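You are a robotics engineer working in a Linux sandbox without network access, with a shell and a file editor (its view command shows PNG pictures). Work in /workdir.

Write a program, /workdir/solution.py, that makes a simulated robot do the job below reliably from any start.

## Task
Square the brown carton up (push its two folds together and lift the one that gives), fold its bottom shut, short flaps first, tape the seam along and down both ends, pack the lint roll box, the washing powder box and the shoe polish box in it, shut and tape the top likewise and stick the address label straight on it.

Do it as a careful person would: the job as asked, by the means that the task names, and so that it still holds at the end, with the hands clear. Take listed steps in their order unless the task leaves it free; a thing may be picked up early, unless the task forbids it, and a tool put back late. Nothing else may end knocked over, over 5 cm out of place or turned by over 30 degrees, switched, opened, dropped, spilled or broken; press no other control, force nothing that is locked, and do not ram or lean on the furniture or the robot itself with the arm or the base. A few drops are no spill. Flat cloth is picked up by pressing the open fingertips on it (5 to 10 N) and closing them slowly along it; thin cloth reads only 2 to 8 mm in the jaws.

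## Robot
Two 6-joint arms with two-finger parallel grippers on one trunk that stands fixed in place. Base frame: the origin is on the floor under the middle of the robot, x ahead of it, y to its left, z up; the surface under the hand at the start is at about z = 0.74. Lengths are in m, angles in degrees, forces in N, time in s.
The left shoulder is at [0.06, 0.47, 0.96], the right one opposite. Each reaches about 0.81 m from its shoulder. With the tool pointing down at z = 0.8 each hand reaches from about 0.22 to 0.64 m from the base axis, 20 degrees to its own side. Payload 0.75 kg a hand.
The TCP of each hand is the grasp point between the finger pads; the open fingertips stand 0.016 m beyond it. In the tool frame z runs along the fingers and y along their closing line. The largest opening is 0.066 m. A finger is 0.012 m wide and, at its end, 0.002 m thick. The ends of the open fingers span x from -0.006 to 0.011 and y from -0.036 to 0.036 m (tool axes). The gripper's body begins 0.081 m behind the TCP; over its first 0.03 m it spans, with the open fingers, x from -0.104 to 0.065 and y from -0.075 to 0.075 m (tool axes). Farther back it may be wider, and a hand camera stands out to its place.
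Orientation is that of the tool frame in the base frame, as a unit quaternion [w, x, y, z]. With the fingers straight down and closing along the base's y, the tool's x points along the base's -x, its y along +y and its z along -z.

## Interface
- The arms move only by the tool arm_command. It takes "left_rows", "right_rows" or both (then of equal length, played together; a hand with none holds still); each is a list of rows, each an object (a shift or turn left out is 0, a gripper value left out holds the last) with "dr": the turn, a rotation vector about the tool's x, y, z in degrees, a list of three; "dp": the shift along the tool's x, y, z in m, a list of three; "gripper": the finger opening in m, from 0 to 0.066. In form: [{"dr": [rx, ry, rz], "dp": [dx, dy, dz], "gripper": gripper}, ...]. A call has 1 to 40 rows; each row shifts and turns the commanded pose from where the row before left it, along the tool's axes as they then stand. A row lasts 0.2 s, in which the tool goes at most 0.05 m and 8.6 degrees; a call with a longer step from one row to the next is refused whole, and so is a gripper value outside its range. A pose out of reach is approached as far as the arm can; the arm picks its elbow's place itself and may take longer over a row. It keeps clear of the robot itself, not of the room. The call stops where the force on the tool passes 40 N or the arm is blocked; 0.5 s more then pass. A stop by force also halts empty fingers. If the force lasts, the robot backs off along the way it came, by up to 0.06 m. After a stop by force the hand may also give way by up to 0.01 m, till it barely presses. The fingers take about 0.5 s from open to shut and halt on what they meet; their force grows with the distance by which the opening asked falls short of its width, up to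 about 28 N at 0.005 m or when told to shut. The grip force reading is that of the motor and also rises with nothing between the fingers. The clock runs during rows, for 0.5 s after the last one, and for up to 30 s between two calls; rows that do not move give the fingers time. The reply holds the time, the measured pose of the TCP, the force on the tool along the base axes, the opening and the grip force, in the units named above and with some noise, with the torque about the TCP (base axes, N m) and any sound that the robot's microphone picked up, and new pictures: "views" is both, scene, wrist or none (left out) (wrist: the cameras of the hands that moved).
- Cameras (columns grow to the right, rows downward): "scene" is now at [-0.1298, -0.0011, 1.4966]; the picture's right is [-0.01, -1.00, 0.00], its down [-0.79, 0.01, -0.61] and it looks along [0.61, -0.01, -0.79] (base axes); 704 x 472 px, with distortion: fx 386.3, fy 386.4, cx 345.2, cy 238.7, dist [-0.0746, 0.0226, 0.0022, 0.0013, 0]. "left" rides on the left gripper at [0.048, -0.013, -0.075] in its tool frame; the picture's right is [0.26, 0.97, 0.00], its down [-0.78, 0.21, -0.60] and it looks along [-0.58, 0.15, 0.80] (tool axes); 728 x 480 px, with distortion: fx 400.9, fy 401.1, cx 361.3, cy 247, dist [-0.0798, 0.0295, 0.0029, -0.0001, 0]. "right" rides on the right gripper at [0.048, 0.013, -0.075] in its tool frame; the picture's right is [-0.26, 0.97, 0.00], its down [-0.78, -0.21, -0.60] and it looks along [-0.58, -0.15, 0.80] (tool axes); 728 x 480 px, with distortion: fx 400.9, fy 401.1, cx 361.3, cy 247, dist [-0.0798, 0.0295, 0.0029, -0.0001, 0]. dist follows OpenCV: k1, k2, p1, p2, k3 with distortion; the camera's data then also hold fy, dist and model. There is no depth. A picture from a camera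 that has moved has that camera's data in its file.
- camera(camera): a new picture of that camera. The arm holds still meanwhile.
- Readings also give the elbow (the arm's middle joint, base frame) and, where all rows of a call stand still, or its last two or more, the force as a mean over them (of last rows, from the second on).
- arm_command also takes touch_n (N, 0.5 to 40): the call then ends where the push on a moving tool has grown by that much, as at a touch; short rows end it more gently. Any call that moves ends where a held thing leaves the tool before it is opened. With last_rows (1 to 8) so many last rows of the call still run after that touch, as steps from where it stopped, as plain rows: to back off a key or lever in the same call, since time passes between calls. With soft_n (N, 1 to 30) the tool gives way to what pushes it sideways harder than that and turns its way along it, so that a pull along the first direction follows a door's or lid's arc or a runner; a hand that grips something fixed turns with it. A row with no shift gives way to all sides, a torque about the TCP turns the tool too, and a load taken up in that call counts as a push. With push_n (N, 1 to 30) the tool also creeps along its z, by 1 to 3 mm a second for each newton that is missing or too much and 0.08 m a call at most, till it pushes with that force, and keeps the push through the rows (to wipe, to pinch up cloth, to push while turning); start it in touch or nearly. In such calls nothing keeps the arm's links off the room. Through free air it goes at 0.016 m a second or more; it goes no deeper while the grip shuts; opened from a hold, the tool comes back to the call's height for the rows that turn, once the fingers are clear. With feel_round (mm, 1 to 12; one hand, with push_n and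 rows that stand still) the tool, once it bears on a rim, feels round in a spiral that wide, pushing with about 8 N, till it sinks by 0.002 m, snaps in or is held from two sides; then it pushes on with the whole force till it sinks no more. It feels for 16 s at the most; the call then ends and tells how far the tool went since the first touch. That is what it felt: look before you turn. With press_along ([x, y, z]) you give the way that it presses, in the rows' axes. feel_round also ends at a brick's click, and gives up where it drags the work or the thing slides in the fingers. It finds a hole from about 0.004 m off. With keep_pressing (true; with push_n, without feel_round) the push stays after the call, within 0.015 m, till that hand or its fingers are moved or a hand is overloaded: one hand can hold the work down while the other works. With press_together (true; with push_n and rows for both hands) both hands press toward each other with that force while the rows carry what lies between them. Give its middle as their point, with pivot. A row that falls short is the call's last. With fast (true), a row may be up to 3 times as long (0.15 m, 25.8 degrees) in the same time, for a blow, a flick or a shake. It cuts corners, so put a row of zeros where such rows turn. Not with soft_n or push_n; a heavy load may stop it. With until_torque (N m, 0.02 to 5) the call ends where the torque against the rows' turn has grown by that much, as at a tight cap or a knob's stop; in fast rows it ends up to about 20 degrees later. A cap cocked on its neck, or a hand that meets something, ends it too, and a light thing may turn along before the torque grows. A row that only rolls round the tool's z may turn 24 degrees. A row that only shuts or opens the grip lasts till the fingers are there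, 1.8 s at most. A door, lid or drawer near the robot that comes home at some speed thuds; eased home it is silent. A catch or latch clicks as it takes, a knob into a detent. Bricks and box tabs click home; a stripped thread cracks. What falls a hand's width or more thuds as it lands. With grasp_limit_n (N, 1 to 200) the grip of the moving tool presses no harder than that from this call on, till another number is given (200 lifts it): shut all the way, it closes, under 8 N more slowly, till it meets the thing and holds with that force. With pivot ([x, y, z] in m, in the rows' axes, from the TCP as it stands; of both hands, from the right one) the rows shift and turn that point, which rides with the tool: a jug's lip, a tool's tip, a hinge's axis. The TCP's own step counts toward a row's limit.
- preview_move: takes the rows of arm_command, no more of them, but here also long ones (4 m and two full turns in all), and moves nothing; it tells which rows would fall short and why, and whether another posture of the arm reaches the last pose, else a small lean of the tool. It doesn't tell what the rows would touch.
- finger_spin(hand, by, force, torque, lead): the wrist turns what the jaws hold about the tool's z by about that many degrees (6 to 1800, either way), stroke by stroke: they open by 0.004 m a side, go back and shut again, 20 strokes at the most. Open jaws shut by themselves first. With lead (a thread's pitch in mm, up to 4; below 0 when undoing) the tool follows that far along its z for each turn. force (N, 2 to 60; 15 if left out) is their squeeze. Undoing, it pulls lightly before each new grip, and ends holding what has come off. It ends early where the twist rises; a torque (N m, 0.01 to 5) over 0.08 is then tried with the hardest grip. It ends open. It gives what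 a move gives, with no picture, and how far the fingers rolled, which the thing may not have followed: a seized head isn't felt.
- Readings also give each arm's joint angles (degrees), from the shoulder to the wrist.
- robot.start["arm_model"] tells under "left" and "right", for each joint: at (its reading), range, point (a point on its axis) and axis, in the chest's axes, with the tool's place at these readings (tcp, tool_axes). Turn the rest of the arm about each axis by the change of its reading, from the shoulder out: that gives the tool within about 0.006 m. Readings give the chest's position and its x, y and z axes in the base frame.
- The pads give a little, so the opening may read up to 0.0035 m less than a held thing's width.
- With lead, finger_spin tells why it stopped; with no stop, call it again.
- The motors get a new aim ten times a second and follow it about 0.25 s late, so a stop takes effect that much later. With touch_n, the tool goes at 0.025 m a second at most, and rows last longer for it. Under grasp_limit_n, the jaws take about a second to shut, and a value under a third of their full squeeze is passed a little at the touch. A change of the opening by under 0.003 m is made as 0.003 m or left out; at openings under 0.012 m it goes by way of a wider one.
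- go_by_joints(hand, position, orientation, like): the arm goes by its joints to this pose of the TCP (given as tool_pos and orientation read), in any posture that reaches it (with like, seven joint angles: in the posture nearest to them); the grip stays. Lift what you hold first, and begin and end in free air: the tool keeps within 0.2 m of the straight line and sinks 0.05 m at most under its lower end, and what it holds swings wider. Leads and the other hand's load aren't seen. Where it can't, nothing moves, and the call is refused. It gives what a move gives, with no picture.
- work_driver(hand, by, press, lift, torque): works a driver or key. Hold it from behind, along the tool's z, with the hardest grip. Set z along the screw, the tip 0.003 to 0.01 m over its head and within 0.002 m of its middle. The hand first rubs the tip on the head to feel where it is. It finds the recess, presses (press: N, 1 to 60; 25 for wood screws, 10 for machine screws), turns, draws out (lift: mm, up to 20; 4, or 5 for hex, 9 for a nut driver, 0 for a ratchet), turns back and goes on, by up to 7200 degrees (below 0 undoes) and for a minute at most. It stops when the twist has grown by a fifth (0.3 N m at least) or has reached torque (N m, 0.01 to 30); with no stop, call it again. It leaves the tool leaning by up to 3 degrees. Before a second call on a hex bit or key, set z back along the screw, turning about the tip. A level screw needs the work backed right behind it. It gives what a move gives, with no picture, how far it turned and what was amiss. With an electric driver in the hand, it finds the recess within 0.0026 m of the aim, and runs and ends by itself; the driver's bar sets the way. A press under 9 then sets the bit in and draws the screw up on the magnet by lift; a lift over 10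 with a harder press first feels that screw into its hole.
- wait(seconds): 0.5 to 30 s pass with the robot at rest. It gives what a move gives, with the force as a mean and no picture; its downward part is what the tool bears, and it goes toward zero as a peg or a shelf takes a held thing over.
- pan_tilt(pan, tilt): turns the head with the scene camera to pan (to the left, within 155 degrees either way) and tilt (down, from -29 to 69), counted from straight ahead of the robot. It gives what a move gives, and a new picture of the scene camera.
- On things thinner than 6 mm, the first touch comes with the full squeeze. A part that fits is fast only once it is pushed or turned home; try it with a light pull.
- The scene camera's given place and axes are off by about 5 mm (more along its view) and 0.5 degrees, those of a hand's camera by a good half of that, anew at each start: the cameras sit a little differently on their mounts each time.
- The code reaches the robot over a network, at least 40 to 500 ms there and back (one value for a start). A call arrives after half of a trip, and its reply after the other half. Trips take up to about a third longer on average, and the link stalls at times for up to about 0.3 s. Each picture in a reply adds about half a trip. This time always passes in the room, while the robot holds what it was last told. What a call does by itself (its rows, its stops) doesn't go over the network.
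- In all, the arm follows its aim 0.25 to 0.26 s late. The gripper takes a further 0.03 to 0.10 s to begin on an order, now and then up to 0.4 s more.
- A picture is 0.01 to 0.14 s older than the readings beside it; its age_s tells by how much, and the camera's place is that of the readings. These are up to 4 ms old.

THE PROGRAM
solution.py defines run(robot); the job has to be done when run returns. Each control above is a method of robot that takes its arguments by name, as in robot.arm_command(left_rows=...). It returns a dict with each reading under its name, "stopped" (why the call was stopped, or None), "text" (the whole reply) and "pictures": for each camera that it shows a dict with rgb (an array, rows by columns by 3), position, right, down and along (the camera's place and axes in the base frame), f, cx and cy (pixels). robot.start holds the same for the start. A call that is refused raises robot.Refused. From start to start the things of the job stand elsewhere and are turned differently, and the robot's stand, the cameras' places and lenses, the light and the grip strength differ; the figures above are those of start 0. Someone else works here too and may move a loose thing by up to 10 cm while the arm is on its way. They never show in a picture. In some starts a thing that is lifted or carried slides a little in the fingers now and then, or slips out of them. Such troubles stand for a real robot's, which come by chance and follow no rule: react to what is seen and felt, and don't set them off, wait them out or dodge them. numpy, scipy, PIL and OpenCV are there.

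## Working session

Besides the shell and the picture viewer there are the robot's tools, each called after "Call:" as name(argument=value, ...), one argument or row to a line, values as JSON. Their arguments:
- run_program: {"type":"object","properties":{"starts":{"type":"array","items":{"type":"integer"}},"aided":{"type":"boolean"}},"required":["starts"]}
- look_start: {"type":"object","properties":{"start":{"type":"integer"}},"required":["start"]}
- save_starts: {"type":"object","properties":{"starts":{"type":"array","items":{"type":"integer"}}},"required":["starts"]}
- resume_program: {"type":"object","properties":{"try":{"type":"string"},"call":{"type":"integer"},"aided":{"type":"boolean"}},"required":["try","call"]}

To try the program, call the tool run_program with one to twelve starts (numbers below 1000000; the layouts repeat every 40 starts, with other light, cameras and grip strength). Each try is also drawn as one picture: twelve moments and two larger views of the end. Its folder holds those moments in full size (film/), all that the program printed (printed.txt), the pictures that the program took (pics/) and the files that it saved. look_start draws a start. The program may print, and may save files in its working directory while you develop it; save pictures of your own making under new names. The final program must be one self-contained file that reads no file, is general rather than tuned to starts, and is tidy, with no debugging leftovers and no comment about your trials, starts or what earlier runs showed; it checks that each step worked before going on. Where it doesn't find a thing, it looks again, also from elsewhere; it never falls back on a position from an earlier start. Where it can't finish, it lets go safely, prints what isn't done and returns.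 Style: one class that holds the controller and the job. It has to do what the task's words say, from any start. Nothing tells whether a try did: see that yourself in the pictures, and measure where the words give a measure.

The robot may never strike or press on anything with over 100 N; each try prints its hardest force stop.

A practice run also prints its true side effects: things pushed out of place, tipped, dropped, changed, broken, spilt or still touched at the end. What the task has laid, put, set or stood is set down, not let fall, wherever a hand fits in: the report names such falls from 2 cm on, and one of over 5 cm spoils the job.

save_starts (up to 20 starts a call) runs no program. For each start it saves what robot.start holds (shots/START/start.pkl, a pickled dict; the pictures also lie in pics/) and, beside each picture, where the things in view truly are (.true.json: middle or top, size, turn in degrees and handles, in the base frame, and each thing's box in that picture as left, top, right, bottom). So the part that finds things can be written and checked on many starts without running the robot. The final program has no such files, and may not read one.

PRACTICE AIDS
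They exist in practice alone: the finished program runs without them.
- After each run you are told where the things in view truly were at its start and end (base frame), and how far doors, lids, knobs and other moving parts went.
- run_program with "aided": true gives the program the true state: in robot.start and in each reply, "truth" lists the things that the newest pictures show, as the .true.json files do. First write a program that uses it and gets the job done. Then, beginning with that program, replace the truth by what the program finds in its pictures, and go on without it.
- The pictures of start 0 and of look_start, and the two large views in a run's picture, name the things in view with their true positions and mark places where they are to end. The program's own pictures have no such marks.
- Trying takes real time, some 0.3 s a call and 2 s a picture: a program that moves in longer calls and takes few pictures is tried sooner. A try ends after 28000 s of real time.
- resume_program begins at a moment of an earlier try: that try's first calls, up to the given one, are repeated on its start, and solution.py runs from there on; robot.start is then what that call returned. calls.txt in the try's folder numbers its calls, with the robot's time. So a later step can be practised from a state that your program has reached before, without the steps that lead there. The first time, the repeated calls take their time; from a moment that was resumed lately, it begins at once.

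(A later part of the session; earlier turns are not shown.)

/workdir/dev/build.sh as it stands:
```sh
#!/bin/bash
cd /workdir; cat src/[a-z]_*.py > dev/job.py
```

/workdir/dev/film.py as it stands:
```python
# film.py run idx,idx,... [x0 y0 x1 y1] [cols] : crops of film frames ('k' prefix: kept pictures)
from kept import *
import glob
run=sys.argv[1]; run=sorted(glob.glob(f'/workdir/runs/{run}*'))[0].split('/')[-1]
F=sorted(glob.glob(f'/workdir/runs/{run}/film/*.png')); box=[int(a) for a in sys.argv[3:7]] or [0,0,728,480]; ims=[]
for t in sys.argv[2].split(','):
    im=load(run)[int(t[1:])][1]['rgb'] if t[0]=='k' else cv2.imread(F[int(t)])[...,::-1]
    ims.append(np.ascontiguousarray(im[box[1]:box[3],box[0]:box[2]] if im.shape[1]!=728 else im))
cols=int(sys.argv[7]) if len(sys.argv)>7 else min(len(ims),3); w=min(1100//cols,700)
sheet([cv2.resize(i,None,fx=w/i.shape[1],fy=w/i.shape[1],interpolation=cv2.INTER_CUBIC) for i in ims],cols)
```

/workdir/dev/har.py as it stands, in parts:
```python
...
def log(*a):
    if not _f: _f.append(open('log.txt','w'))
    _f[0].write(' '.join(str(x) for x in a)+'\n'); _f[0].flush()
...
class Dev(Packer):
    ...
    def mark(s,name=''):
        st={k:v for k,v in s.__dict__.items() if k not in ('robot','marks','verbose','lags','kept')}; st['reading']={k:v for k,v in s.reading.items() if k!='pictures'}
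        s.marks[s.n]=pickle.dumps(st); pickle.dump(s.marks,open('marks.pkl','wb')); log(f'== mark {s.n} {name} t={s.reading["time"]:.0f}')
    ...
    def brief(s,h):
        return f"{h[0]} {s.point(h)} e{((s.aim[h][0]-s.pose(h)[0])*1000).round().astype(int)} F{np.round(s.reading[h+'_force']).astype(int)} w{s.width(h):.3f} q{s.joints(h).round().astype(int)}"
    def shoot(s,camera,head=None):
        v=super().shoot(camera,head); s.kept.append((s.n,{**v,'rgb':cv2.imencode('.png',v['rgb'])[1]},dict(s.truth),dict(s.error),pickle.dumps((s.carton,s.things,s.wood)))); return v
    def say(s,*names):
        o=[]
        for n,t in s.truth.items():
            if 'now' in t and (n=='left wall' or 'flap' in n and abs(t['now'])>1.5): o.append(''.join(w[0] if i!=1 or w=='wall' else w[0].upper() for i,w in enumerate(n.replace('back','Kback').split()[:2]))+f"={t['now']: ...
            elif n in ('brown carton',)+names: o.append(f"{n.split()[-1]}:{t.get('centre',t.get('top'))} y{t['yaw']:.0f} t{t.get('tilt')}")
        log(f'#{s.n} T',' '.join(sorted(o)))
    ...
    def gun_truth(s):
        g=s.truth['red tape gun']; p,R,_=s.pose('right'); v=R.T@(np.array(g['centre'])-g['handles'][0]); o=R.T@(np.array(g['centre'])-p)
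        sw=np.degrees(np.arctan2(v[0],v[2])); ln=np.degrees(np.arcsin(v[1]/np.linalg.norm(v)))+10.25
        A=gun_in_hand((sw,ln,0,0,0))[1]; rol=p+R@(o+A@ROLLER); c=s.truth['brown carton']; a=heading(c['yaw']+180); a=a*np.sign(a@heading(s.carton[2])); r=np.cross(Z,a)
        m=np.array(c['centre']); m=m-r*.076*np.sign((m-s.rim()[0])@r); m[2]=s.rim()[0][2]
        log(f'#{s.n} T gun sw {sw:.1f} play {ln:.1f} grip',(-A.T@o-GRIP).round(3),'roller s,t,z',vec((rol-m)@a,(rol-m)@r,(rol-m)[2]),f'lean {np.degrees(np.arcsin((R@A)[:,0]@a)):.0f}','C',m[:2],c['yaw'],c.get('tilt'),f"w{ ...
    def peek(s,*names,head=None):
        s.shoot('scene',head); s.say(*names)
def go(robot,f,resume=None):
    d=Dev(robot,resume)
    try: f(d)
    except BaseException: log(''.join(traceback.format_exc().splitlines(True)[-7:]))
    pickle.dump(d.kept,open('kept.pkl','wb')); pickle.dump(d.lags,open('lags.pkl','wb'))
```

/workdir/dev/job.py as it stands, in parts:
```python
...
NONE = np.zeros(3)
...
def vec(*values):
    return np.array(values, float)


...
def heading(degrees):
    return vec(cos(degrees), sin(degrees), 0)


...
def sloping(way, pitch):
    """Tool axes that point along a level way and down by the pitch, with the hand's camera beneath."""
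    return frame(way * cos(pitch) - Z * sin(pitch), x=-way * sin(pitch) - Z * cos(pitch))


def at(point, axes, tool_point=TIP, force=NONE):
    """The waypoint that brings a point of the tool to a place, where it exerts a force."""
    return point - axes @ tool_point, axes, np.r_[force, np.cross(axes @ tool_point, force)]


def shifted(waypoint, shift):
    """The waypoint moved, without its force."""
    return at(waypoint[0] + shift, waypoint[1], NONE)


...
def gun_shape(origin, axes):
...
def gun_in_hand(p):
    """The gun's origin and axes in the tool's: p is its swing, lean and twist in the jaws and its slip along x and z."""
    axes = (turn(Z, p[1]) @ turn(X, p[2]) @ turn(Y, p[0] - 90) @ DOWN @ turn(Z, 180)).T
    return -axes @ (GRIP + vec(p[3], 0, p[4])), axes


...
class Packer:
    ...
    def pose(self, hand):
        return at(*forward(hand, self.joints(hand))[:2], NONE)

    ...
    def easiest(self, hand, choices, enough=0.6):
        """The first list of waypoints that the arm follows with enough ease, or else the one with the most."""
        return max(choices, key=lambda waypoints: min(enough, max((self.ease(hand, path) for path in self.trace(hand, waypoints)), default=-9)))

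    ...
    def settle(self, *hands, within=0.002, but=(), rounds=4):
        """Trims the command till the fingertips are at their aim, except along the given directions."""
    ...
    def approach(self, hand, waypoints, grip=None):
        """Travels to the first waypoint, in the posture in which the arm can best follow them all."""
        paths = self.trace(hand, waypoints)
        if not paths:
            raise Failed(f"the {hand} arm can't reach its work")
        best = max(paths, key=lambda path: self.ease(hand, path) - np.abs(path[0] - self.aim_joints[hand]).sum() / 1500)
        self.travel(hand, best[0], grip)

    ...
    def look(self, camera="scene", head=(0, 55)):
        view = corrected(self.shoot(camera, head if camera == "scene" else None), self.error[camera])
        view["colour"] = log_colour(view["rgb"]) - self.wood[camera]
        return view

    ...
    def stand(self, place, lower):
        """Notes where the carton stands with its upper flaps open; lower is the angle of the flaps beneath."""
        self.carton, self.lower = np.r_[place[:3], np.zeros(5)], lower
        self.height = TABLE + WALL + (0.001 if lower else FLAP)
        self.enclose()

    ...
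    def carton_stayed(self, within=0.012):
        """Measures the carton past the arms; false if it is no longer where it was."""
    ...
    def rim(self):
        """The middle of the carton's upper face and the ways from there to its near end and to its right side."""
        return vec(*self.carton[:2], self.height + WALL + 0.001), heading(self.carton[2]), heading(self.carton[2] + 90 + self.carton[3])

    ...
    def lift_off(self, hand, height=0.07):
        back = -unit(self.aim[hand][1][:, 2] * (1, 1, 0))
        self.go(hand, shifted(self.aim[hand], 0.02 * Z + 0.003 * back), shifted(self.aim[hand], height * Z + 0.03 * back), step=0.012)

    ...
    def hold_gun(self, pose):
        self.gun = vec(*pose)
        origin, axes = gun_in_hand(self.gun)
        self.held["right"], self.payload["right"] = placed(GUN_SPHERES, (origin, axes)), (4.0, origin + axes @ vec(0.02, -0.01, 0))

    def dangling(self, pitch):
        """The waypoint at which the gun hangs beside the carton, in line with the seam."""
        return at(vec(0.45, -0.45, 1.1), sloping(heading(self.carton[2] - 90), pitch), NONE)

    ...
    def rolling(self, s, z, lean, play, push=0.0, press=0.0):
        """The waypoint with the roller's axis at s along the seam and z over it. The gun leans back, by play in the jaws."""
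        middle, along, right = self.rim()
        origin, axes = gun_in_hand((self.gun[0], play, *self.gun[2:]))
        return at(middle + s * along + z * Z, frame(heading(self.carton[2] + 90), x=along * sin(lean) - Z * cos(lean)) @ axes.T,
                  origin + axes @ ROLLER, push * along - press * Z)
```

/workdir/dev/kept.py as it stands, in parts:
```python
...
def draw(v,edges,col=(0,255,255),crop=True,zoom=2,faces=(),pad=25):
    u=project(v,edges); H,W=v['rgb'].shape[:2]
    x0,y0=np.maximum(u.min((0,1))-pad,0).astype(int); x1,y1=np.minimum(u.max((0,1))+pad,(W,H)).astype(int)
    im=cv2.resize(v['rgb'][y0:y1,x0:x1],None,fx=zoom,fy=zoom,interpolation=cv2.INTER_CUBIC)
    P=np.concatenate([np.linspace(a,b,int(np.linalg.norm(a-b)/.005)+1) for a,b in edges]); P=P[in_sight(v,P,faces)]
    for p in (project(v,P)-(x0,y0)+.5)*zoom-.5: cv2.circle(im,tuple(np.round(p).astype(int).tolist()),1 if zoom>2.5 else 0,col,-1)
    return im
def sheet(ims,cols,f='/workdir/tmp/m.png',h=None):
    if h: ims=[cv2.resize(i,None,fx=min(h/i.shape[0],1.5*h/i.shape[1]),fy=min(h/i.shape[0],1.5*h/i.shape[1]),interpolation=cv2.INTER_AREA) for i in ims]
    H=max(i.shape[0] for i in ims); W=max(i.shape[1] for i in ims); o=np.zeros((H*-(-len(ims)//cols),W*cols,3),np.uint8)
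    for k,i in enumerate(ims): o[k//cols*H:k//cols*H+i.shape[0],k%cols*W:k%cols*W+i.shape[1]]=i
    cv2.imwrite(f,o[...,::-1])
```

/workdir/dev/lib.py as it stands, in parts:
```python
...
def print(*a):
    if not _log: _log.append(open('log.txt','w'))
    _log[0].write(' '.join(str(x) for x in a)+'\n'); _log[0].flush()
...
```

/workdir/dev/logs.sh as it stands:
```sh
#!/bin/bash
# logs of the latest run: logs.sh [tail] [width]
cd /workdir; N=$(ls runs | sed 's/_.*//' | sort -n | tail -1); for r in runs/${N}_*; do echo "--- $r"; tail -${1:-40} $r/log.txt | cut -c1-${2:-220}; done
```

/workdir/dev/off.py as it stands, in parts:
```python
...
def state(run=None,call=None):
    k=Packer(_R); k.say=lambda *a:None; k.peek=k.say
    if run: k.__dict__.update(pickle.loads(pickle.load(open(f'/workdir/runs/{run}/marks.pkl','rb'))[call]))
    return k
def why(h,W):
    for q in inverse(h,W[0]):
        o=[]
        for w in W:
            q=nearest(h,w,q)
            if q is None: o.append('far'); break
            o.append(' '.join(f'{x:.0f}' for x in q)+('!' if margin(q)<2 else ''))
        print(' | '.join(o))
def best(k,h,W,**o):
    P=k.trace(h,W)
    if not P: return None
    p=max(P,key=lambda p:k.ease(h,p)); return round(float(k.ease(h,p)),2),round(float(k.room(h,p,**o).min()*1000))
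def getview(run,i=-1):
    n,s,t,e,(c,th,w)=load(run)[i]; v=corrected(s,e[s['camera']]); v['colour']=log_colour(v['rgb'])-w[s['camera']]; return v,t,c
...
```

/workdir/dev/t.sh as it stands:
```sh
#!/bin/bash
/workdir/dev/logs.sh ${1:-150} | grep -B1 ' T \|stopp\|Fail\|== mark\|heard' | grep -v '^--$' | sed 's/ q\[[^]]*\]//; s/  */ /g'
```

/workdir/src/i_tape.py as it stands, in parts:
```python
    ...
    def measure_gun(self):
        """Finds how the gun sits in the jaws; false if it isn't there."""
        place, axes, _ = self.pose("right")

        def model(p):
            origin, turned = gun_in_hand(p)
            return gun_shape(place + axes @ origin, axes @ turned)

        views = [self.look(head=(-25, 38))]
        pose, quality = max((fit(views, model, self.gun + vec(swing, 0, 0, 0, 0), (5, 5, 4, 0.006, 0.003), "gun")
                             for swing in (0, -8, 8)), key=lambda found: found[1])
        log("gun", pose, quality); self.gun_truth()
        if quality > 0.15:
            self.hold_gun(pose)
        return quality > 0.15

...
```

```bash
cd /workdir && dev/t.sh; dev/logs.sh 8
```

```text
stayed [ 0.394 -0.153 138.55 -2.529 90.675 97.781 91.504 -8.554] 0.2264497618345554
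#224 T KB=-8 KT=2 carton:[0.342, -0.211, 0.866] y-43 t90 fB=90 fT=2 lB=90 lw=90 rB=98
#230 l [ 0.415 -0.114 1.003] e[-9 -4 -4] F[0 4 5] w0.000
#231 T KB=16 KT=2 carton:[0.342, -0.211, 0.866] y-43 t90 fB=90 fT=2 lB=90 lw=90 rB=98
#232 l [ 0.377 -0.156 0.936] e[-3 2 -4] F[-3 3 5] w0.000
#233 T KB=80 KT=2 carton:[0.342, -0.211, 0.866] y-43 t90 fB=90 fT=2 lB=90 lw=90 rB=98
#234 l [ 0.395 -0.133 1.016] e[-1 2 2] F[ 1 -1 -4] w0.000
#235 T KB=40 KT=2 carton:[0.342, -0.211, 0.866] y-43 t90 fB=90 fT=2 lB=90 lw=90 rB=98
stayed [ 0.395 -0.154 138.209 -2.285 90.029 97.782 90.814 43.426] 0.2358356755747411
#242 T KB=40 KT=2 carton:[0.342, -0.211, 0.866] y-43 t90 fB=90 fT=2 lB=90 lw=90 rB=98
#246 l [ 0.35 -0.112 0.926] e[0 0 1] F[-1 1 15] w0.066
#247 T KB=90 KT=2 carton:[0.342, -0.211, 0.866] y-43 t90 fB=90 fT=2 lB=90 lw=90 rB=98
#248 r [ 0.398 -0.219 0.998] e[-1 0 -1] F[ 0 0 -3] w0.000
#249 T KB=90 carton:[0.34, -0.213, 0.866] y-43 t90 fB=90 fT=4 lB=90 lw=90 rB=98
== mark 249 shut t=414
#265 r [ 0.454 -0.446 1.086] e[-1 0 0] F[ 6 -2 -1] w0.022
#266 T KB=90 carton:[0.34, -0.213, 0.866] y-43 t90 fB=90 fT=4 lB=90 lw=90 rB=98
#266 T gun sw 12.8 play 0.9 grip [-0.015 -0.005 -0.011] roller s,t,z [-0.208 0.108 -0.073] lean 2 C [ 0.392 -0.157] -43.0 90 w0.0218 e [-1 -1 0]
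#267 r [ 0.459 -0.44 1.095] e[ 0 0 -2] F[ 0 0 -3] w0.022
#268 T KB=90 carton:[0.34, -0.213, 0.866] y-43 t90 fB=90 fT=4 lB=90 lw=90 rB=98
#268 T gun sw 45.7 play -0.2 grip [-0.015 -0.004 -0.005] roller s,t,z [-0.21 0.069 -0.056] lean 1 C [ 0.392 -0.157] -43.0 90 w0.0218 e [ 0 0 -2]
gun [46.617 3.932 1.11 -0.006 -0.001] 0.4523274138034373
#270 T gun sw 45.7 play -0.6 grip [-0.014 -0.004 -0.004] roller s,t,z [-0.214 0.159 -0.079] lean -0 C [ 0.392 -0.157] -43.0 90 w0.0218 e [ 0 0 -1]
== mark 270 gun t=450
--- runs/097_start0
#266 T gun sw 12.8 play 0.9 grip [-0.015 -0.005 -0.011] roller s,t,z [-0.208  0.108 -0.073] lean 2 C [ 0.392 -0.157] -43.0 90 w0.0218 e [-1 -1  0]
#267 r [ 0.459 -0.44   1.095] e[ 0  0 -2] F[ 0  0 -3] w0.022 q[ -25  -10  119   77   68 -104]
#268 T KB=90 carton:[0.34, -0.213, 0.866] y-43 t90 fB=90 fT=4 lB=90 lw=90 rB=98
#268 T gun sw 45.7 play -0.2 grip [-0.015 -0.004 -0.005] roller s,t,z [-0.21   0.069 -0.056] lean 1 C [ 0.392 -0.157] -43.0 90 w0.0218 e [ 0  0 -2]
#269 r [ 0.457 -0.442  1.09 ] e[ 0  0 -1] F[-3  0 -6] w0.022 q[-18 -10 108  50  67 -80]
gun [46.617  3.932  1.11  -0.006 -0.001] 0.4523274138034373
#270 T gun sw 45.7 play -0.6 grip [-0.014 -0.004 -0.004] roller s,t,z [-0.214  0.159 -0.079] lean -0 C [ 0.392 -0.157] -43.0 90 w0.0218 e [ 0  0 -1]
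== mark 270 gun t=450
```

```bash
cd /workdir && grep -n "refine\|pinch" runs/097_start0/log.txt; sed -n '/mark 249/,/#265/p' runs/097_start0/log.txt | cut -c1-200; python - <<'E'
import sys; sys.path.insert(0,'/workdir/dev')
from off import *
d=state('097_start0',270)
v,t,c=getview('097_start0',-1)
place,axes,_=d.pose('right')
ims=[]
for g in (d.gun,(45.7,-.6,0,-.014,-.004)):
    o,R=gun_in_hand(g); F,E=gun_shape(place+axes@o,axes@R); ims.append(draw(v,E,faces=F,zoom=2.6,pad=30))
sheet(ims,2)
E
```

```text
29:refine gun [ 0.445 -0.403  4.796] [-0.003 -0.001  0.047] 0.3808728554233785
33:pinch 0.0234
== mark 249 shut t=414
#250 r [ 0.398 -0.221  0.999] e[-1  2 -2] F[ 0  0 -4] w0.055 q[  25   -2  108 -152  -55  120]
refine gun [ 0.445 -0.403  4.796] [-0.003 -0.001  0.047] 0.3808728554233785
#259 r [ 0.34  -0.431  0.795] e[ 0 -1  0] F[1 1 3] w0.055 q[  11   17  123   -4   57 -168]
#260 r [ 0.339 -0.432  0.756] e[ 1  0 -1] F[1 1 3] w0.055 q[  10   23  123   -4   50 -167]
#261 r [ 0.339 -0.432  0.755] e[2 1 0] F[-2  0  4] w0.023 q[  10   23  124   -5   49 -167]
pinch 0.0234
#262 r [ 0.511 -0.395  1.081] e[1 1 0] F[-7 -2 -8] w0.022 q[  12   13   66   -4   92 -155]
#263 r [ 0.448 -0.451  1.082] e[57 57 -2] F[ 8  2 -1] w0.022 q[  3   7  74   0  99 -45]
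#265 r [ 0.454 -0.446  1.086] e[-1  0  0] F[ 6 -2 -1] w0.022 q[-10  -6  94  26  76 -61]
```

View /workdir/tmp/m.png

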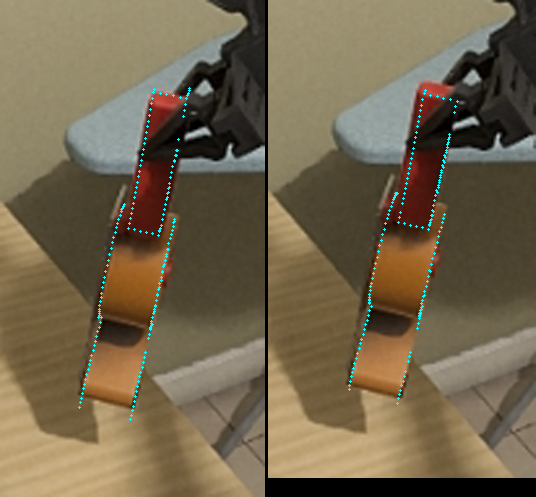

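```bash
cd /workdir && cat > solution.py <<'E'
import sys; sys.path.insert(0,'/workdir/dev')
from har import *
def f(d):
    d.verbose=0
    def G(*a,**o):
        d.go('right',*[d.rolling(*x) for x in a],hold=1,**{'step':.008,'angle':3,**o}); d.shoot('scene',(-15,50)); log(a[-1],d.brief('right')); d.gun_truth()
    d.go('right',d.dangling(15),angle=3,hold=2); d.go('right',d.dangling(40),angle=3,hold=2); d.shoot('scene'); d.gun_truth()
    d.go('right',at(vec(.45,-.45,1.1),sloping(heading(-15),40),NONE),hold=2); d.shoot('scene'); d.gun_truth(); d.mark('side')
    d.hold_gun((50,0,0,-.012,-.003))
    G((-.2,.04,10,0),step=.02); d.shoot('left'); d.mark('ready')
    G((-.16,.04,15,0),(-.16,-.05,18,-3))
    G((-.126,-.05,18,-8,4))
    G((-.126,-.01,18,-8,4))
    G((-.123,.008,18,-8,3,1),(-.11,.0125,18,-8,0,1))
    G((-.09,.0125,19,0,0,3.5))
    G((-.02,.0125,20,8,0,3.5)); d.shoot('left'); d.say(); d.mark('half')
def run(robot): go(robot,f,('097_start0',270))
E
```

```text
(no output)
```

Call:
resume_program(
  try="097_start0",
  call=270,
  aided=true,
)

```text
start 0: the program ran to its end; ended at 481 s after 21 calls; force stops 0; side effects: post carton back bottom is still touched; post carton front bottom is still touched; post gun is still touched; picture: runs/098_start0/film.png
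truly, at the start (base frame, m): brown carton middle [0.405, 0.005, 0.742], turned -90.0 degrees; lint roll box middle [0.595, 0.079, 0.763], turned 138.0 degrees; brown carton inside top [0.36, 0.005, 0.818], turned -90.0 degrees; washing powder box middle [0.629, -0.098, 0.76], turned 10.0 degrees; shoe polish box middle [0.6, -0.205, 0.758], turned -177.0 degrees; address label middle [0.55, 0.22, 0.815], turned -90.0 degrees; brown carton back bottom flap middle [0.316, -0.145, 0.751], turned to 0.0 degrees (shut 90.0, open 0.0); brown carton back wall middle [0.405, -0.145, 0.751], turned to 178.0 degrees (shut 90.0, open 0.0); brown carton left bottom flap middle [0.32, 0.04, 0.748], turned to 0.0 degrees (shut 90.0, open 0.0); brown carton front bottom flap middle [0.316, 0.005, 0.742], turned to 0.0 degrees (shut 90.0, open 0.0); brown carton back top flap middle [0.494, -0.145, 0.751], turned to 0.0 degrees (shut 90.0, open 0.0); brown carton left wall middle [0.405, 0.04, 0.748], turned to 2.0 degrees (shut 90.0, open 0.0); brown carton left top flap middle [0.49, 0.04, 0.748], turned to 0.0 degrees (shut 90.0, open 0.0); brown carton front top flap middle [0.494, 0.005, 0.742], turned to 0.0 degrees (shut 90.0, open 0.0); label feeder middle [0.576, 0.22, 0.777], turned -90.0 degrees; red tape gun middle [0.444, -0.403, 0.769], turned 5.0 degrees
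truly, at the end (base frame, m): brown carton middle [0.34, -0.212, 0.866], turned -43.0 degrees; lint roll box middle [0.595, 0.079, 0.763], turned 138.0 degrees; brown carton inside top [0.392, -0.156, 0.911], turned -43.0 degrees; washing powder box middle [0.629, -0.098, 0.76], turned 10.0 degrees; address label middle [0.55, 0.22, 0.815], turned -90.0 degrees; brown carton left bottom flap middle [0.338, -0.106, 0.913], turned to 90.0 degrees (shut 90.0, open 0.0); brown carton back bottom flap middle [0.419, -0.128, 0.917], turned to 90.3 degrees (shut 90.0, open 0.0); brown carton left wall middle [0.31, -0.08, 0.866], turned to 89.8 degrees (shut 90.0, open 0.0); brown carton front bottom flap middle [0.366, -0.184, 0.917], turned to 90.3 degrees (shut 90.0, open 0.0); brown carton back wall middle [0.444, -0.1, 0.866], turned to 90.2 degrees (shut 90.0, open 0.0); red tape gun middle [0.527, -0.269, 1.063], turned 80.0 degrees; brown carton left top flap middle [0.31, -0.08, 0.781], turned to 0.0 degrees (shut 90.0, open 0.0); brown carton front top flap middle [0.341, -0.21, 0.778], turned to 3.4 degrees (shut 90.0, open 0.0); label feeder middle [0.576, 0.22, 0.777], turned -90.0 degrees
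truly, parts that move: brown carton back bottom flap turns from 90 (shut) to 0 (open) degrees: 0 at the start, -8.5 to 90.3 on the way, 90.3 at the end; brown carton back wall turns from 90 (shut) to 0 (open) degrees: 178 at the start, 90.2 to 178 on the way, 90.2 at the end; brown carton left bottom flap turns from 90 (shut) to 0 (open) degrees: 0 at the start, 0 to 90 on the way, 90 at the end; brown carton front bottom flap turns from 90 (shut) to 0 (open) degrees: 0 at the start, 0 to 90.4 on the way, 90.3 at the end; brown carton back top flap turns from 90 (shut) to 0 (open) degrees: 0 at the start, -0.1 to 2 on the way, -0.1 at the end; brown carton left wall turns from 90 (shut) to 0 (open) degrees: 2 at the start, 2 to 89.8 on the way, 89.8 at the end; brown carton left top flap turns from 90 (shut) to 0 (open) degrees: 0 at the start, 0 to 0 on the way, 0 at the end; brown carton front top flap turns from 90 (shut) to 0 (open) degrees: 0 at the start, 0 to 3.8 on the way, 3.4 at the end
```

```bash
cd /workdir && dev/logs.sh 40 | sed 's/  */ /g'; python dev/film.py 098 k1,k3,k5,k7,k9,k10 200 100 620 400 3
```

```text
--- runs/098_start0
#273 T gun sw 45.8 play 0.6 grip [-0.014 -0.005 -0.004] roller s,t,z [-0.211 0.16 -0.078] lean 1 C [ 0.392 -0.157] -43.0 90 w0.0218 e [ 1 0 -2]
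#275 T gun sw 46.4 play -0.1 grip [-0.016 -0.001 0.002] roller s,t,z [-0.242 0.138 -0.082] lean -3 C [ 0.392 -0.157] -43.0 90 w0.0218 e [-1 -1 1]
== mark 275 side t=459
(-0.2, 0.04, 10, 0) r [ 0.608 -0.325 1.199] e[ 2 -1 -2] F[-10 0 -10] w0.022 q[ 1 27 36 40 84 -35]
#277 T gun sw 46.1 play -0.0 grip [-0.014 -0.007 -0.003] roller s,t,z [-0.204 -0.028 0.039] lean 10 C [ 0.392 -0.157] -43.0 90 w0.0218 e [ 2 -1 -2]
== mark 278 ready t=466
(-0.16, -0.05, 18, -3) r [ 0.603 -0.319 1.097] e[ 1 -2 -3] F[ 1 2 -2] w0.022 q[ 0 23 65 50 72 -46]
#280 T gun sw 45.8 play -0.0 grip [-0.012 -0.007 -0.005] roller s,t,z [-0.152 -0.027 -0.043] lean 21 C [ 0.392 -0.157] -43.0 90 w0.0218 e [ 1 -2 -3]
(-0.126, -0.05, 18, -8, 4) r [ 0.579 -0.298 1.092] e[-2 1 3] F[14 -3 -3] w0.024 q[ 1 20 72 53 71 -44]
#282 T gun sw 45.5 play -6.8 grip [-0.014 -0.006 -0.004] roller s,t,z [-0.125 -0.027 -0.053] lean 20 C [ 0.392 -0.156] -43.0 90 w0.0235 e [-2 1 3]
(-0.126, -0.01, 18, -8, 4) r [ 0.577 -0.297 1.134] e[1 0 1] F[ 0 -2 -7] w0.024 q[ 1 20 64 51 76 -38]
#284 T gun sw 46.6 play -7.2 grip [-0.013 -0.006 -0.003] roller s,t,z [-0.126 -0.022 -0.011] lean 19 C [ 0.392 -0.156] -43.0 90 w0.0235 e [1 0 1]
(-0.11, 0.0125, 18, -8, 0, 1) r [ 0.568 -0.29 1.155] e[-3 3 2] F[11 -1 2] w0.023 q[ 2 18 62 50 77 -34]
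#286 T gun sw 45.9 play -6.9 grip [-0.013 -0.006 -0.004] roller s,t,z [-0.113 -0.024 0.011] lean 20 C [ 0.392 -0.156] -43.0 90 w0.0234 e [-3 3 2]
(-0.09, 0.0125, 19, 0, 0, 3.5) r [ 0.558 -0.285 1.157] e[-3 9 -2] F[10 -2 5] w0.022 q[ 5 13 68 45 71 -39]
#288 T gun sw 46.4 play -2.0 grip [-0.013 -0.007 -0.004] roller s,t,z [-0.118 -0.021 0.005] lean 16 C [ 0.392 -0.156] -43.0 90 w0.0221 e [-3 9 -2]
(-0.02, 0.0125, 20, 8, 0, 3.5) r [ 0.516 -0.253 1.172] e[ -8 19 -20] F[ 7 -4 12] w0.022 q[ 13 1 80 38 59 -40]
#290 T gun sw 47.6 play -3.2 grip [-0.014 -0.007 -0.004] roller s,t,z [-0.116 -0.021 0.006] lean 4 C [ 0.392 -0.156] -43.0 90 w0.0224 e [ -8 19 -20]
#291 T KB=90 carton:[0.34, -0.212, 0.866] y-43 t90 fB=90 fT=3 lB=90 lw=90 rB=98
== mark 291 half t=481
```

View /workdir/tmp/m.png

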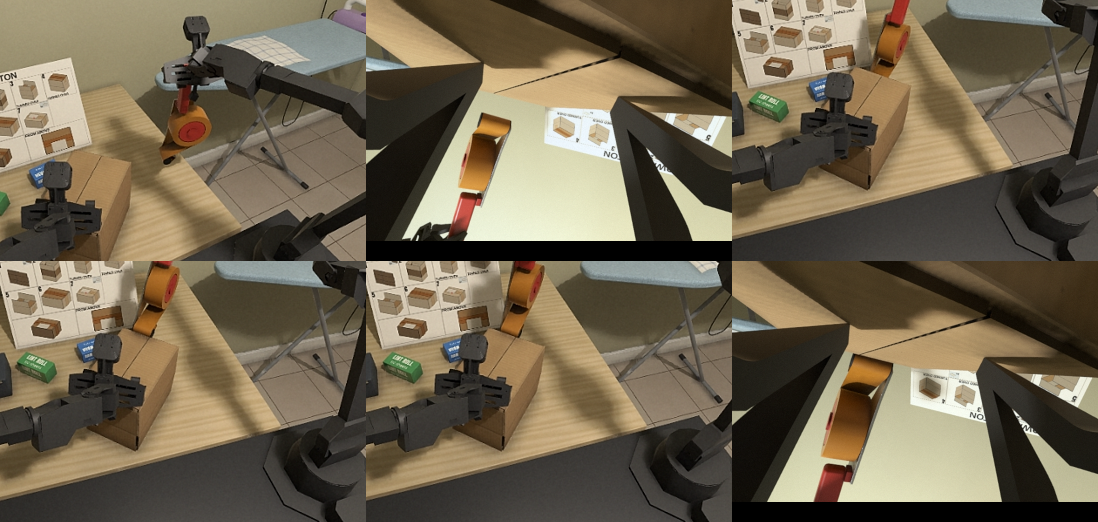

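```bash
cd /workdir && python - <<'E'
import sys; sys.path.insert(0,'/workdir/dev')
from off import *
d=state('098_start0',278)
V=[getview('098_start0',i)[0] for i in (2,3)]
place,axes,_=d.pose('right')
def model(p):
    o,R=gun_in_hand(p); return gun_shape(place+axes@o,axes@R)
m,a,r=d.rim()
def rol(p):
    o,R=gun_in_hand(p); x=place+axes@(o+R@ROLLER)-m; return vec(x@a,x@r,x[2])
print(m,d.carton,rol((46.1,0,0,-.014,-.003)))
for sw in (40,45,50,55):
  for vs in (V,V[:1],V[1:]):
    p,q=fit(vs,model,(sw,0,0,-.008,0),(5,5,4,.006,.003),'gun'); print(sw,len(vs),p,round(q,2),rol(p))
p,q=fit(V,model,(45,0,0,-.008,0),(5,5,4,.006,.003),'gun')
F,E=model(p); sheet([draw(v,E,faces=F,zoom=2.6,pad=20) for v in V],2)
E
```

```text
[ 0.3945 -0.1536  0.92  ] [  0.3945  -0.1536 138.2094  -2.2849  90.      90.      90.      90.    ] [-0.1976 -0.0269  0.0408]
40 2 [46.4421 -1.8576 -2.0038 -0.0161 -0.0003] 0.43 [-0.2055 -0.0294  0.0365]
40 1 [47.3161  4.3078  3.1266 -0.0133 -0.0018] 0.43 [-0.1795 -0.0187  0.0476]
40 1 [46.4828 -2.9477 -2.7131 -0.0157  0.0009] 0.33 [-0.2104 -0.0307  0.0357]
45 2 [46.3812 -1.8799 -2.3061 -0.0162 -0.0005] 0.43 [-0.2055 -0.0296  0.0363]
45 1 [47.579   4.1894  2.2746 -0.0127 -0.0015] 0.43 [-0.18   -0.0187  0.048 ]
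45 1 [46.4703 -2.8976 -2.631  -0.0157  0.0008] 0.33 [-0.2102 -0.0306  0.0357]
50 2 [46.3756 -1.9592 -1.9239 -0.016  -0.0005] 0.43 [-0.2059 -0.0295  0.0364]
50 1 [47.531   6.7529  4.4694 -0.0138 -0.0018] 0.43 [-0.1692 -0.0153  0.0513]
50 1 [45.9942 -4.0257 -3.0675 -0.0151  0.0005] 0.33 [-0.2153 -0.0326  0.0352]
55 2 [46.5674 -1.6782 -2.1361 -0.0163 -0.0002] 0.41 [-0.2046 -0.029   0.0364]
55 1 [47.5405  7.3295  5.0112 -0.0137 -0.0018] 0.43 [-0.1669 -0.0142  0.0524]
55 1 [58.1783  3.8751  0.8061 -0.0017 -0.0012] 0.0 [-0.1844  0.0251  0.0609]
```

View /workdir/tmp/m.png

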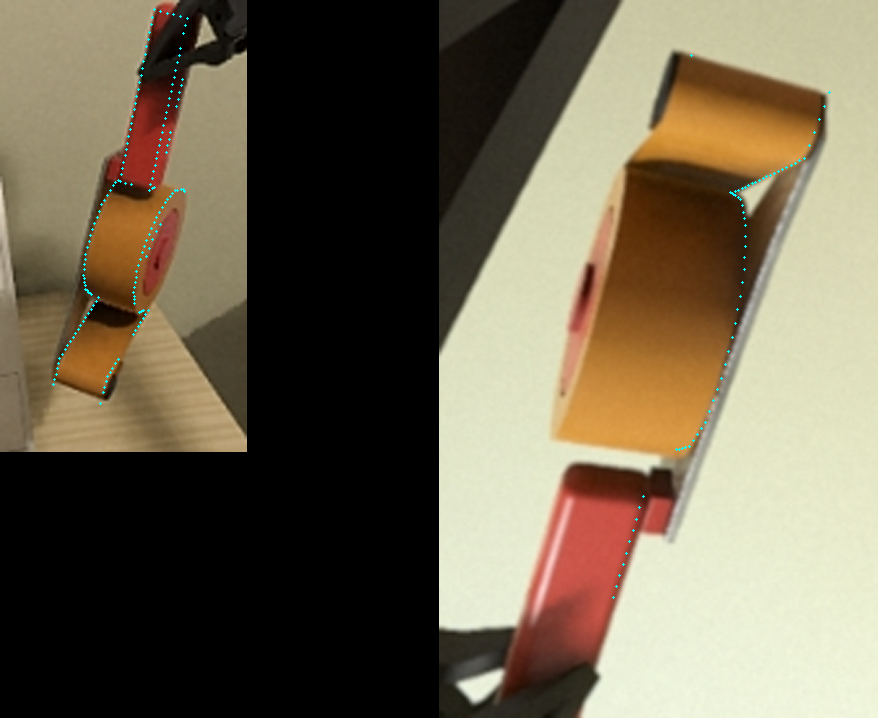

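```bash
cd /workdir && python - <<'E'
import sys; sys.path.insert(0,'/workdir/dev')
from off import *
d=state('098_start0',278)
SEQ=((-.17,.02,10,0),(-.16,-.05,18,-3),(-.126,-.05,18,-8),(-.126,.005,18,-8),(-.115,.017,18,-8),(-.09,.0125,18,-8),(-.02,.012,20,8),(.03,.012,-5,8),(.07,.012,-28,8),(.113,.012,-45,8),(.126,0,-48,10),(.126,-.05,-48,10),(.165,-.05,-30,10))
for sw in range(30,70,5):
  o=[]
  for pl in (SHUTTING[0],SHUTTING[-1]):
    for low in (0,90):
        d.stand(pl+(0,-.012,0),low); d.hold_gun((sw,0,0,-.012,0)); o.append(best(d,'right',[d.rolling(*x) for x in SEQ],ignore=['carton',*GOODS],partner=False))
  print(sw,o)
d.stand(SHUTTING[0],0); d.hold_gun((46,0,0,-.012,0)); why('right',[d.rolling(*x) for x in SEQ])
E
```

```text
30 [None, (0.88, 46), None, None]
35 [(0.44, 57), (1.0, 46), None, (0.65, 34)]
40 [(0.96, 54), (1.0, 46), None, (1.0, 31)]
45 [(1.0, 52), (1.0, 46), (0.7, 31), (1.0, 31)]
50 [(1.0, 52), (1.0, 46), (1.0, 32), (1.0, 32)]
55 [(1.0, 53), (1.0, 46), (1.0, 35), (1.0, 35)]
60 [(1.0, 56), (0.78, 46), (1.0, 39), (0.79, 39)]
65 [(1.0, 59), (0.46, 46), (1.0, 44), (0.47, 44)]
5 17 55 35 77 -35 | 1 21 66 46 73 -42 | 3 17 72 49 72 -40 | 3 19 60 47 79 -32 | 4 17 59 46 80 -30 | 6 13 66 46 76 -30 | 18 2 80 32 62 -29 | 53 -5 83 -17 58 5 | 82 9 74 -51 75 24 | 95 29 56 -65 89 22 | 97 35 52 -68 92 21 | 97 35 61 -68 88 30 | 93 24 65 -57 81 34
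5 17 55 -145 -77 145 | 1 21 66 -134 -73 138 | 3 17 72 -131 -72 140 | 3 19 60 -133 -79 148 | 4 17 59 -134 -80 150 | 6 13 66 -134 -76 150 | 18 2 80 -148 -62 151 | 53 -5 83 -197 -58 185! | 82 9 74 -231 -75 204! | 95 29 56 -245 -89 202! | 97 35 52 -248 -92 201! | 97 35 61 -248 -88 210! | 93 24 65 -237 -81 214!
```

```bash
cd /workdir && python - <<'E'
s=open('src/i_tape.py').read()
s=s.replace("views = [self.look(head=(-25, 38))]","views = [self.look(head=(-15, 45)), self.look(\"left\")]")
open('src/i_tape.py','w').write(s)
E
dev/build.sh; cat > solution.py <<'E'
import sys; sys.path.insert(0,'/workdir/dev')
from har import *
def f(d):
    d.verbose=0
    def G(*a,**o):
        d.go('right',*[d.rolling(*x) for x in a],hold=1,**{'step':.008,'angle':3,**o}); d.shoot('scene',(-15,45)); log(a[-1],np.round(d.reading['right_force'])); d.gun_truth()
    d.go('right',d.dangling(40),d.dangling(10),angle=3,hold=2); d.go('right',d.dangling(40),angle=3,hold=2)
    d.hold_gun((52,0,0,-.01,0))
    G((-.19,.03,10,0),step=.02); d.measure_gun(); d.carton_stayed(); d.mark('ready')
    G((-.16,.03,15,0),(-.16,-.05,18,-3)); d.settle('right')
    G((-.126,-.05,18,-8,4))
    G((-.126,-.01,18,-8,4))
    G((-.124,.008,18,-8,3),(-.115,.018,18,-8,2),(-.09,.014,18,-8,1,1)); d.mark('up')
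    G((-.07,.0125,19,-4,0,3.5))
    G((-.02,.0125,20,8,0,3.5)); d.shoot('left'); d.say(); d.mark('half')
def run(robot): go(robot,f,('098_start0',275))
E
```

```text
(no output)
```

Call:
resume_program(
  try="098_start0",
  call=275,
  aided=true,
)

```text
start 0: the program ran to its end; ended at 493 s after 21 calls; force stops 0; side effects: post carton back bottom is still touched; post carton front bottom is still touched; post gun is still touched; picture: runs/099_start0/film.png
truly, at the start (base frame, m): brown carton middle [0.405, 0.005, 0.742], turned -90.0 degrees; lint roll box middle [0.595, 0.079, 0.763], turned 138.0 degrees; brown carton inside top [0.36, 0.005, 0.818], turned -90.0 degrees; washing powder box middle [0.629, -0.098, 0.76], turned 10.0 degrees; shoe polish box middle [0.6, -0.205, 0.758], turned -177.0 degrees; address label middle [0.55, 0.22, 0.815], turned -90.0 degrees; brown carton back bottom flap middle [0.316, -0.145, 0.751], turned to 0.0 degrees (shut 90.0, open 0.0); brown carton back wall middle [0.405, -0.145, 0.751], turned to 178.0 degrees (shut 90.0, open 0.0); brown carton left bottom flap middle [0.32, 0.04, 0.748], turned to 0.0 degrees (shut 90.0, open 0.0); brown carton front bottom flap middle [0.316, 0.005, 0.742], turned to 0.0 degrees (shut 90.0, open 0.0); brown carton back top flap middle [0.494, -0.145, 0.751], turned to 0.0 degrees (shut 90.0, open 0.0); brown carton left wall middle [0.405, 0.04, 0.748], turned to 2.0 degrees (shut 90.0, open 0.0); brown carton left top flap middle [0.49, 0.04, 0.748], turned to 0.0 degrees (shut 90.0, open 0.0); brown carton front top flap middle [0.494, 0.005, 0.742], turned to 0.0 degrees (shut 90.0, open 0.0); label feeder middle [0.576, 0.22, 0.777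], turned -90.0 degrees; red tape gun middle [0.444, -0.403, 0.769], turned 5.0 degrees
truly, at the end (base frame, m): brown carton middle [0.339, -0.212, 0.866], turned -43.0 degrees; lint roll box middle [0.595, 0.079, 0.763], turned 138.0 degrees; brown carton inside top [0.391, -0.155, 0.911], turned -43.0 degrees; washing powder box middle [0.629, -0.098, 0.76], turned 10.0 degrees; address label middle [0.55, 0.22, 0.815], turned -90.0 degrees; brown carton left bottom flap middle [0.338, -0.106, 0.913], turned to 90.0 degrees (shut 90.0, open 0.0); brown carton back bottom flap middle [0.418, -0.128, 0.917], turned to 90.3 degrees (shut 90.0, open 0.0); brown carton front bottom flap middle [0.365, -0.184, 0.917], turned to 90.3 degrees (shut 90.0, open 0.0); brown carton left wall middle [0.31, -0.08, 0.866], turned to 89.5 degrees (shut 90.0, open 0.0); brown carton back wall middle [0.444, -0.1, 0.866], turned to 90.5 degrees (shut 90.0, open 0.0); red tape gun middle [0.495, -0.248, 1.055], turned 133.0 degrees; brown carton left top flap middle [0.31, -0.079, 0.781], turned to 0.0 degrees (shut 90.0, open 0.0); brown carton front top flap middle [0.341, -0.21, 0.778], turned to 3.2 degrees (shut 90.0, open 0.0); label feeder middle [0.576, 0.22, 0.777], turned -90.0 degrees
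truly, parts that move: brown carton back bottom flap turns from 90 (shut) to 0 (open) degrees: 0 at the start, 0 to 90.3 on the way, 90.3 at the end; brown carton back wall turns from 90 (shut) to 0 (open) degrees: 178 at the start, 90.5 to 178 on the way, 90.5 at the end; brown carton left bottom flap turns from 90 (shut) to 0 (open) degrees: 0 at the start, 0 to 90 on the way, 90 at the end; brown carton front bottom flap turns from 90 (shut) to 0 (open) degrees: 0 at the start, 0 to 90.3 on the way, 90.3 at the end; brown carton back top flap turns from 90 (shut) to 0 (open) degrees: 0 at the start, 0 to 0 on the way, 0 at the end; brown carton left wall turns from 90 (shut) to 0 (open) degrees: 2 at the start, 2 to 89.5 on the way, 89.5 at the end; brown carton left top flap turns from 90 (shut) to 0 (open) degrees: 0 at the start, 0 to 0 on the way, 0 at the end; brown carton front top flap turns from 90 (shut) to 0 (open) degrees: 0 at the start, 0 to 3.7 on the way, 3.2 at the end
```

```bash
cd /workdir && dev/logs.sh 40 | sed 's/  */ /g'; python dev/film.py 099 k6,k7,k8,k9,k10 200 100 620 400 3
```

```text
--- runs/099_start0
(-0.19, 0.03, 10, 0) [-9. -0. -9.]
#279 T gun sw 48.7 play 0.1 grip [-0.013 -0.007 -0.003] roller s,t,z [-0.191 -0.022 0.028] lean 10 C [ 0.392 -0.157] -43.0 90 w0.0218 e [ 2 -3 -3]
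gun [49.086 -1.701 -1.794 -0.016 -0. ] 0.44748349746230304
#281 T gun sw 48.7 play 0.1 grip [-0.013 -0.007 -0.003] roller s,t,z [-0.191 -0.022 0.028] lean 10 C [ 0.392 -0.157] -43.0 90 w0.0218 e [ 2 -3 -3]
stayed [ 0.393 -0.154 137.172 0.74 93.153 90.435 95.65 90.869] 0.2828629901362956
#282 T KB=90 carton:[0.34, -0.213, 0.866] y-43 t90 fB=90 fT=4 lB=90 lw=90 rB=98
== mark 282 ready t=476
(-0.16, -0.05, 18, -3) [ 1. 0. -2.]
#284 T gun sw 48.6 play 0.5 grip [-0.012 -0.007 -0.004] roller s,t,z [-0.152 -0.003 -0.039] lean 21 C [ 0.392 -0.157] -43.0 90 w0.0218 e [ 1 -1 -3]
#286 r [ 0.573 -0.305 1.095] e[-1 1 4] F[13 -3 -2] w0.023 q[ 0 19 71 53 73 -45] heard: rip
(-0.126, -0.05, 18, -8, 4) [13. -3. -2.]
#287 T gun sw 48.9 play -6.9 grip [-0.014 -0.006 -0.003] roller s,t,z [-0.127 0. -0.051] lean 20 C [ 0.392 -0.156] -43.0 90 w0.0234 e [-1 1 4]
#288 r [ 0.57 -0.303 1.141] e[ 2 0 -3] F[-4 -4 -6] w0.023 q[ 0 19 63 52 78 -39] heard: rip
(-0.126, -0.01, 18, -8, 4) [-4. -4. -6.]
#289 T gun sw 48.7 play -6.5 grip [-0.013 -0.007 -0.003] roller s,t,z [-0.125 -0.002 -0.004] lean 20 C [ 0.392 -0.156] -43.0 90 w0.0234 e [ 2 0 -3]
(-0.09, 0.014, 18, -8, 1, 1) [11. 1. -1.]
#291 T gun sw 48.0 play -3.8 grip [-0.013 -0.006 -0.003] roller s,t,z [-0.073 -0.007 0.02 ] lean 24 C [ 0.391 -0.156] -43.0 90 w0.0222 e [-2 -3 6]
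== mark 291 up t=489
(-0.07, 0.0125, 19, -4, 0, 3.5) [9. 0. 1.]
#293 T gun sw 47.9 play -1.0 grip [-0.014 -0.007 -0.003] roller s,t,z [-0.07 -0.004 0.012] lean 22 C [ 0.391 -0.156] -43.0 90 w0.0219 e [-4 2 6]
#294 r [ 0.504 -0.241 1.165] e[-1 3 -9] F[6 1 8] w0.022 q[ 14 2 80 38 63 -35] heard: rip
(-0.02, 0.0125, 20, 8, 0, 3.5) [6. 1. 8.]
#295 T gun sw 48.8 play 1.4 grip [-0.014 -0.007 -0.003] roller s,t,z [-0.055 -0.005 0.011] lean 14 C [ 0.391 -0.156] -43.0 90 w0.0219 e [-1 3 -9]
#296 T KB=90 carton:[0.339, -0.212, 0.866] y-43 t90 fB=90 fT=3 lB=90 lw=90 rB=98
== mark 296 half t=493
```

View /workdir/tmp/m.png

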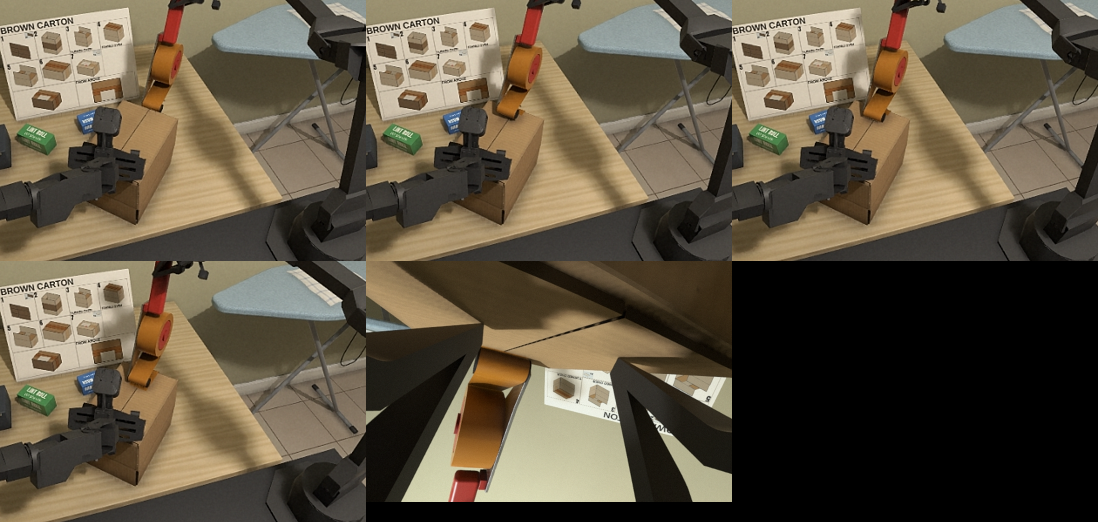

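```bash
cd /workdir && cat >> src/i_tape.py <<'E'

    def steadying(self):
        """Waypoints on which the left hand holds the carton down beside the seam."""
        middle, along, right = self.rim()
        holds = [at(middle + 0.04 * along - 0.055 * right, sloping(heading(self.carton[2] + 112), pitch), vec(0.011, 0, 0.016), -14 * Z)
                 for pitch in (60, 55, 50)]
        return self.easiest("left", [[shifted(hold, 0.04 * Z), shifted(hold, NONE), hold] for hold in holds])
E
dev/build.sh; cat > solution.py <<'E'
import sys; sys.path.insert(0,'/workdir/dev')
from har import *
def f(d):
    d.verbose=0
    def G(*a,**o):
        d.go('right',*[d.rolling(*x) for x in a],hold=1,**{'step':.008,'angle':3,**o}); d.shoot('scene',(-5,45)); log(a[-1],np.round(d.reading['right_force'])); d.gun_truth()
    d.lift_off('left',.04); d.peek()
    P=d.steadying(); d.approach('left',P,0); d.peek(); d.go('left',*P[1:],step=.008); d.peek(); d.mark('side')
    G((.0,.0125,5,0,0,3)); d.shoot('left')
    G((.04,.0125,-12,0,0,3))
    G((.08,.0125,-32,0,0,3))
    G((.11,.0125,-45,0,0,2.5)); d.mark('edge')
    G((.122,.009,-47,2,-1,1),(.126,-.005,-48,4,-2))
    G((.126,-.05,-48,5,-2.5))
    G((.17,-.05,-30,2))
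    G((.17,.04,-30,2),(0,.08,0,0),(-.1,.08,0,0),step=.02); d.peek(); d.mark('done')
def run(robot): go(robot,f,('099_start0',296))
E
```

```text
(no output)
```

Call:
resume_program(
  try="099_start0",
  call=296,
  aided=true,
)

```text
start 0: the program ran to its end; ended at 495 s after 2 calls; force stops 0; side effects: post gun is still touched; picture: runs/100_start0/film.png
truly, at the start (base frame, m): brown carton middle [0.405, 0.005, 0.742], turned -90.0 degrees; lint roll box middle [0.595, 0.079, 0.763], turned 138.0 degrees; brown carton inside top [0.36, 0.005, 0.818], turned -90.0 degrees; washing powder box middle [0.629, -0.098, 0.76], turned 10.0 degrees; shoe polish box middle [0.6, -0.205, 0.758], turned -177.0 degrees; address label middle [0.55, 0.22, 0.815], turned -90.0 degrees; brown carton back bottom flap middle [0.316, -0.145, 0.751], turned to 0.0 degrees (shut 90.0, open 0.0); brown carton back wall middle [0.405, -0.145, 0.751], turned to 178.0 degrees (shut 90.0, open 0.0); brown carton left bottom flap middle [0.32, 0.04, 0.748], turned to 0.0 degrees (shut 90.0, open 0.0); brown carton front bottom flap middle [0.316, 0.005, 0.742], turned to 0.0 degrees (shut 90.0, open 0.0); brown carton back top flap middle [0.494, -0.145, 0.751], turned to 0.0 degrees (shut 90.0, open 0.0); brown carton left wall middle [0.405, 0.04, 0.748], turned to 2.0 degrees (shut 90.0, open 0.0); brown carton left top flap middle [0.49, 0.04, 0.748], turned to 0.0 degrees (shut 90.0, open 0.0); brown carton front top flap middle [0.494, 0.005, 0.742], turned to 0.0 degrees (shut 90.0, open 0.0); label feeder middle [0.576, 0.22, 0.777], turned -90.0 degrees; red tape gun middle [0.444, -0.403, 0.769], turned 5.0 degrees
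truly, at the end (base frame, m): brown carton middle [0.339, -0.212, 0.866], turned -43.0 degrees; lint roll box middle [0.595, 0.079, 0.763], turned 138.0 degrees; brown carton inside top [0.391, -0.155, 0.911], turned -43.0 degrees; washing powder box middle [0.629, -0.098, 0.76], turned 10.0 degrees; address label middle [0.55, 0.22, 0.815], turned -90.0 degrees; brown carton left bottom flap middle [0.338, -0.106, 0.913], turned to 90.0 degrees (shut 90.0, open 0.0); brown carton left wall middle [0.31, -0.079, 0.866], turned to 89.5 degrees (shut 90.0, open 0.0); brown carton front bottom flap middle [0.365, -0.184, 0.917], turned to 90.3 degrees (shut 90.0, open 0.0); brown carton back bottom flap middle [0.418, -0.128, 0.917], turned to 90.3 degrees (shut 90.0, open 0.0); red tape gun middle [0.495, -0.248, 1.055], turned 133.0 degrees; brown carton back wall middle [0.444, -0.1, 0.866], turned to 90.5 degrees (shut 90.0, open 0.0); brown carton left top flap middle [0.31, -0.079, 0.782], turned to 0.0 degrees (shut 90.0, open 0.0); brown carton front top flap middle [0.341, -0.21, 0.778], turned to 3.2 degrees (shut 90.0, open 0.0)
truly, parts that move: brown carton back bottom flap turns from 90 (shut) to 0 (open) degrees: 0 at the start, 0 to 90.3 on the way, 90.3 at the end; brown carton back wall turns from 90 (shut) to 0 (open) degrees: 178 at the start, 90.5 to 178 on the way, 90.5 at the end; brown carton left bottom flap turns from 90 (shut) to 0 (open) degrees: 0 at the start, 0 to 90 on the way, 90 at the end; brown carton front bottom flap turns from 90 (shut) to 0 (open) degrees: 0 at the start, 0 to 90.3 on the way, 90.3 at the end; brown carton back top flap turns from 90 (shut) to 0 (open) degrees: 0 at the start, 0 to 0 on the way, 0 at the end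; brown carton left wall turns from 90 (shut) to 0 (open) degrees: 2 at the start, 2 to 89.5 on the way, 89.5 at the end; brown carton left top flap turns from 90 (shut) to 0 (open) degrees: 0 at the start, 0 to 0 on the way, 0 at the end; brown carton front top flap turns from 90 (shut) to 0 (open) degrees: 0 at the start, 0 to 3.7 on the way, 3.2 at the end
```

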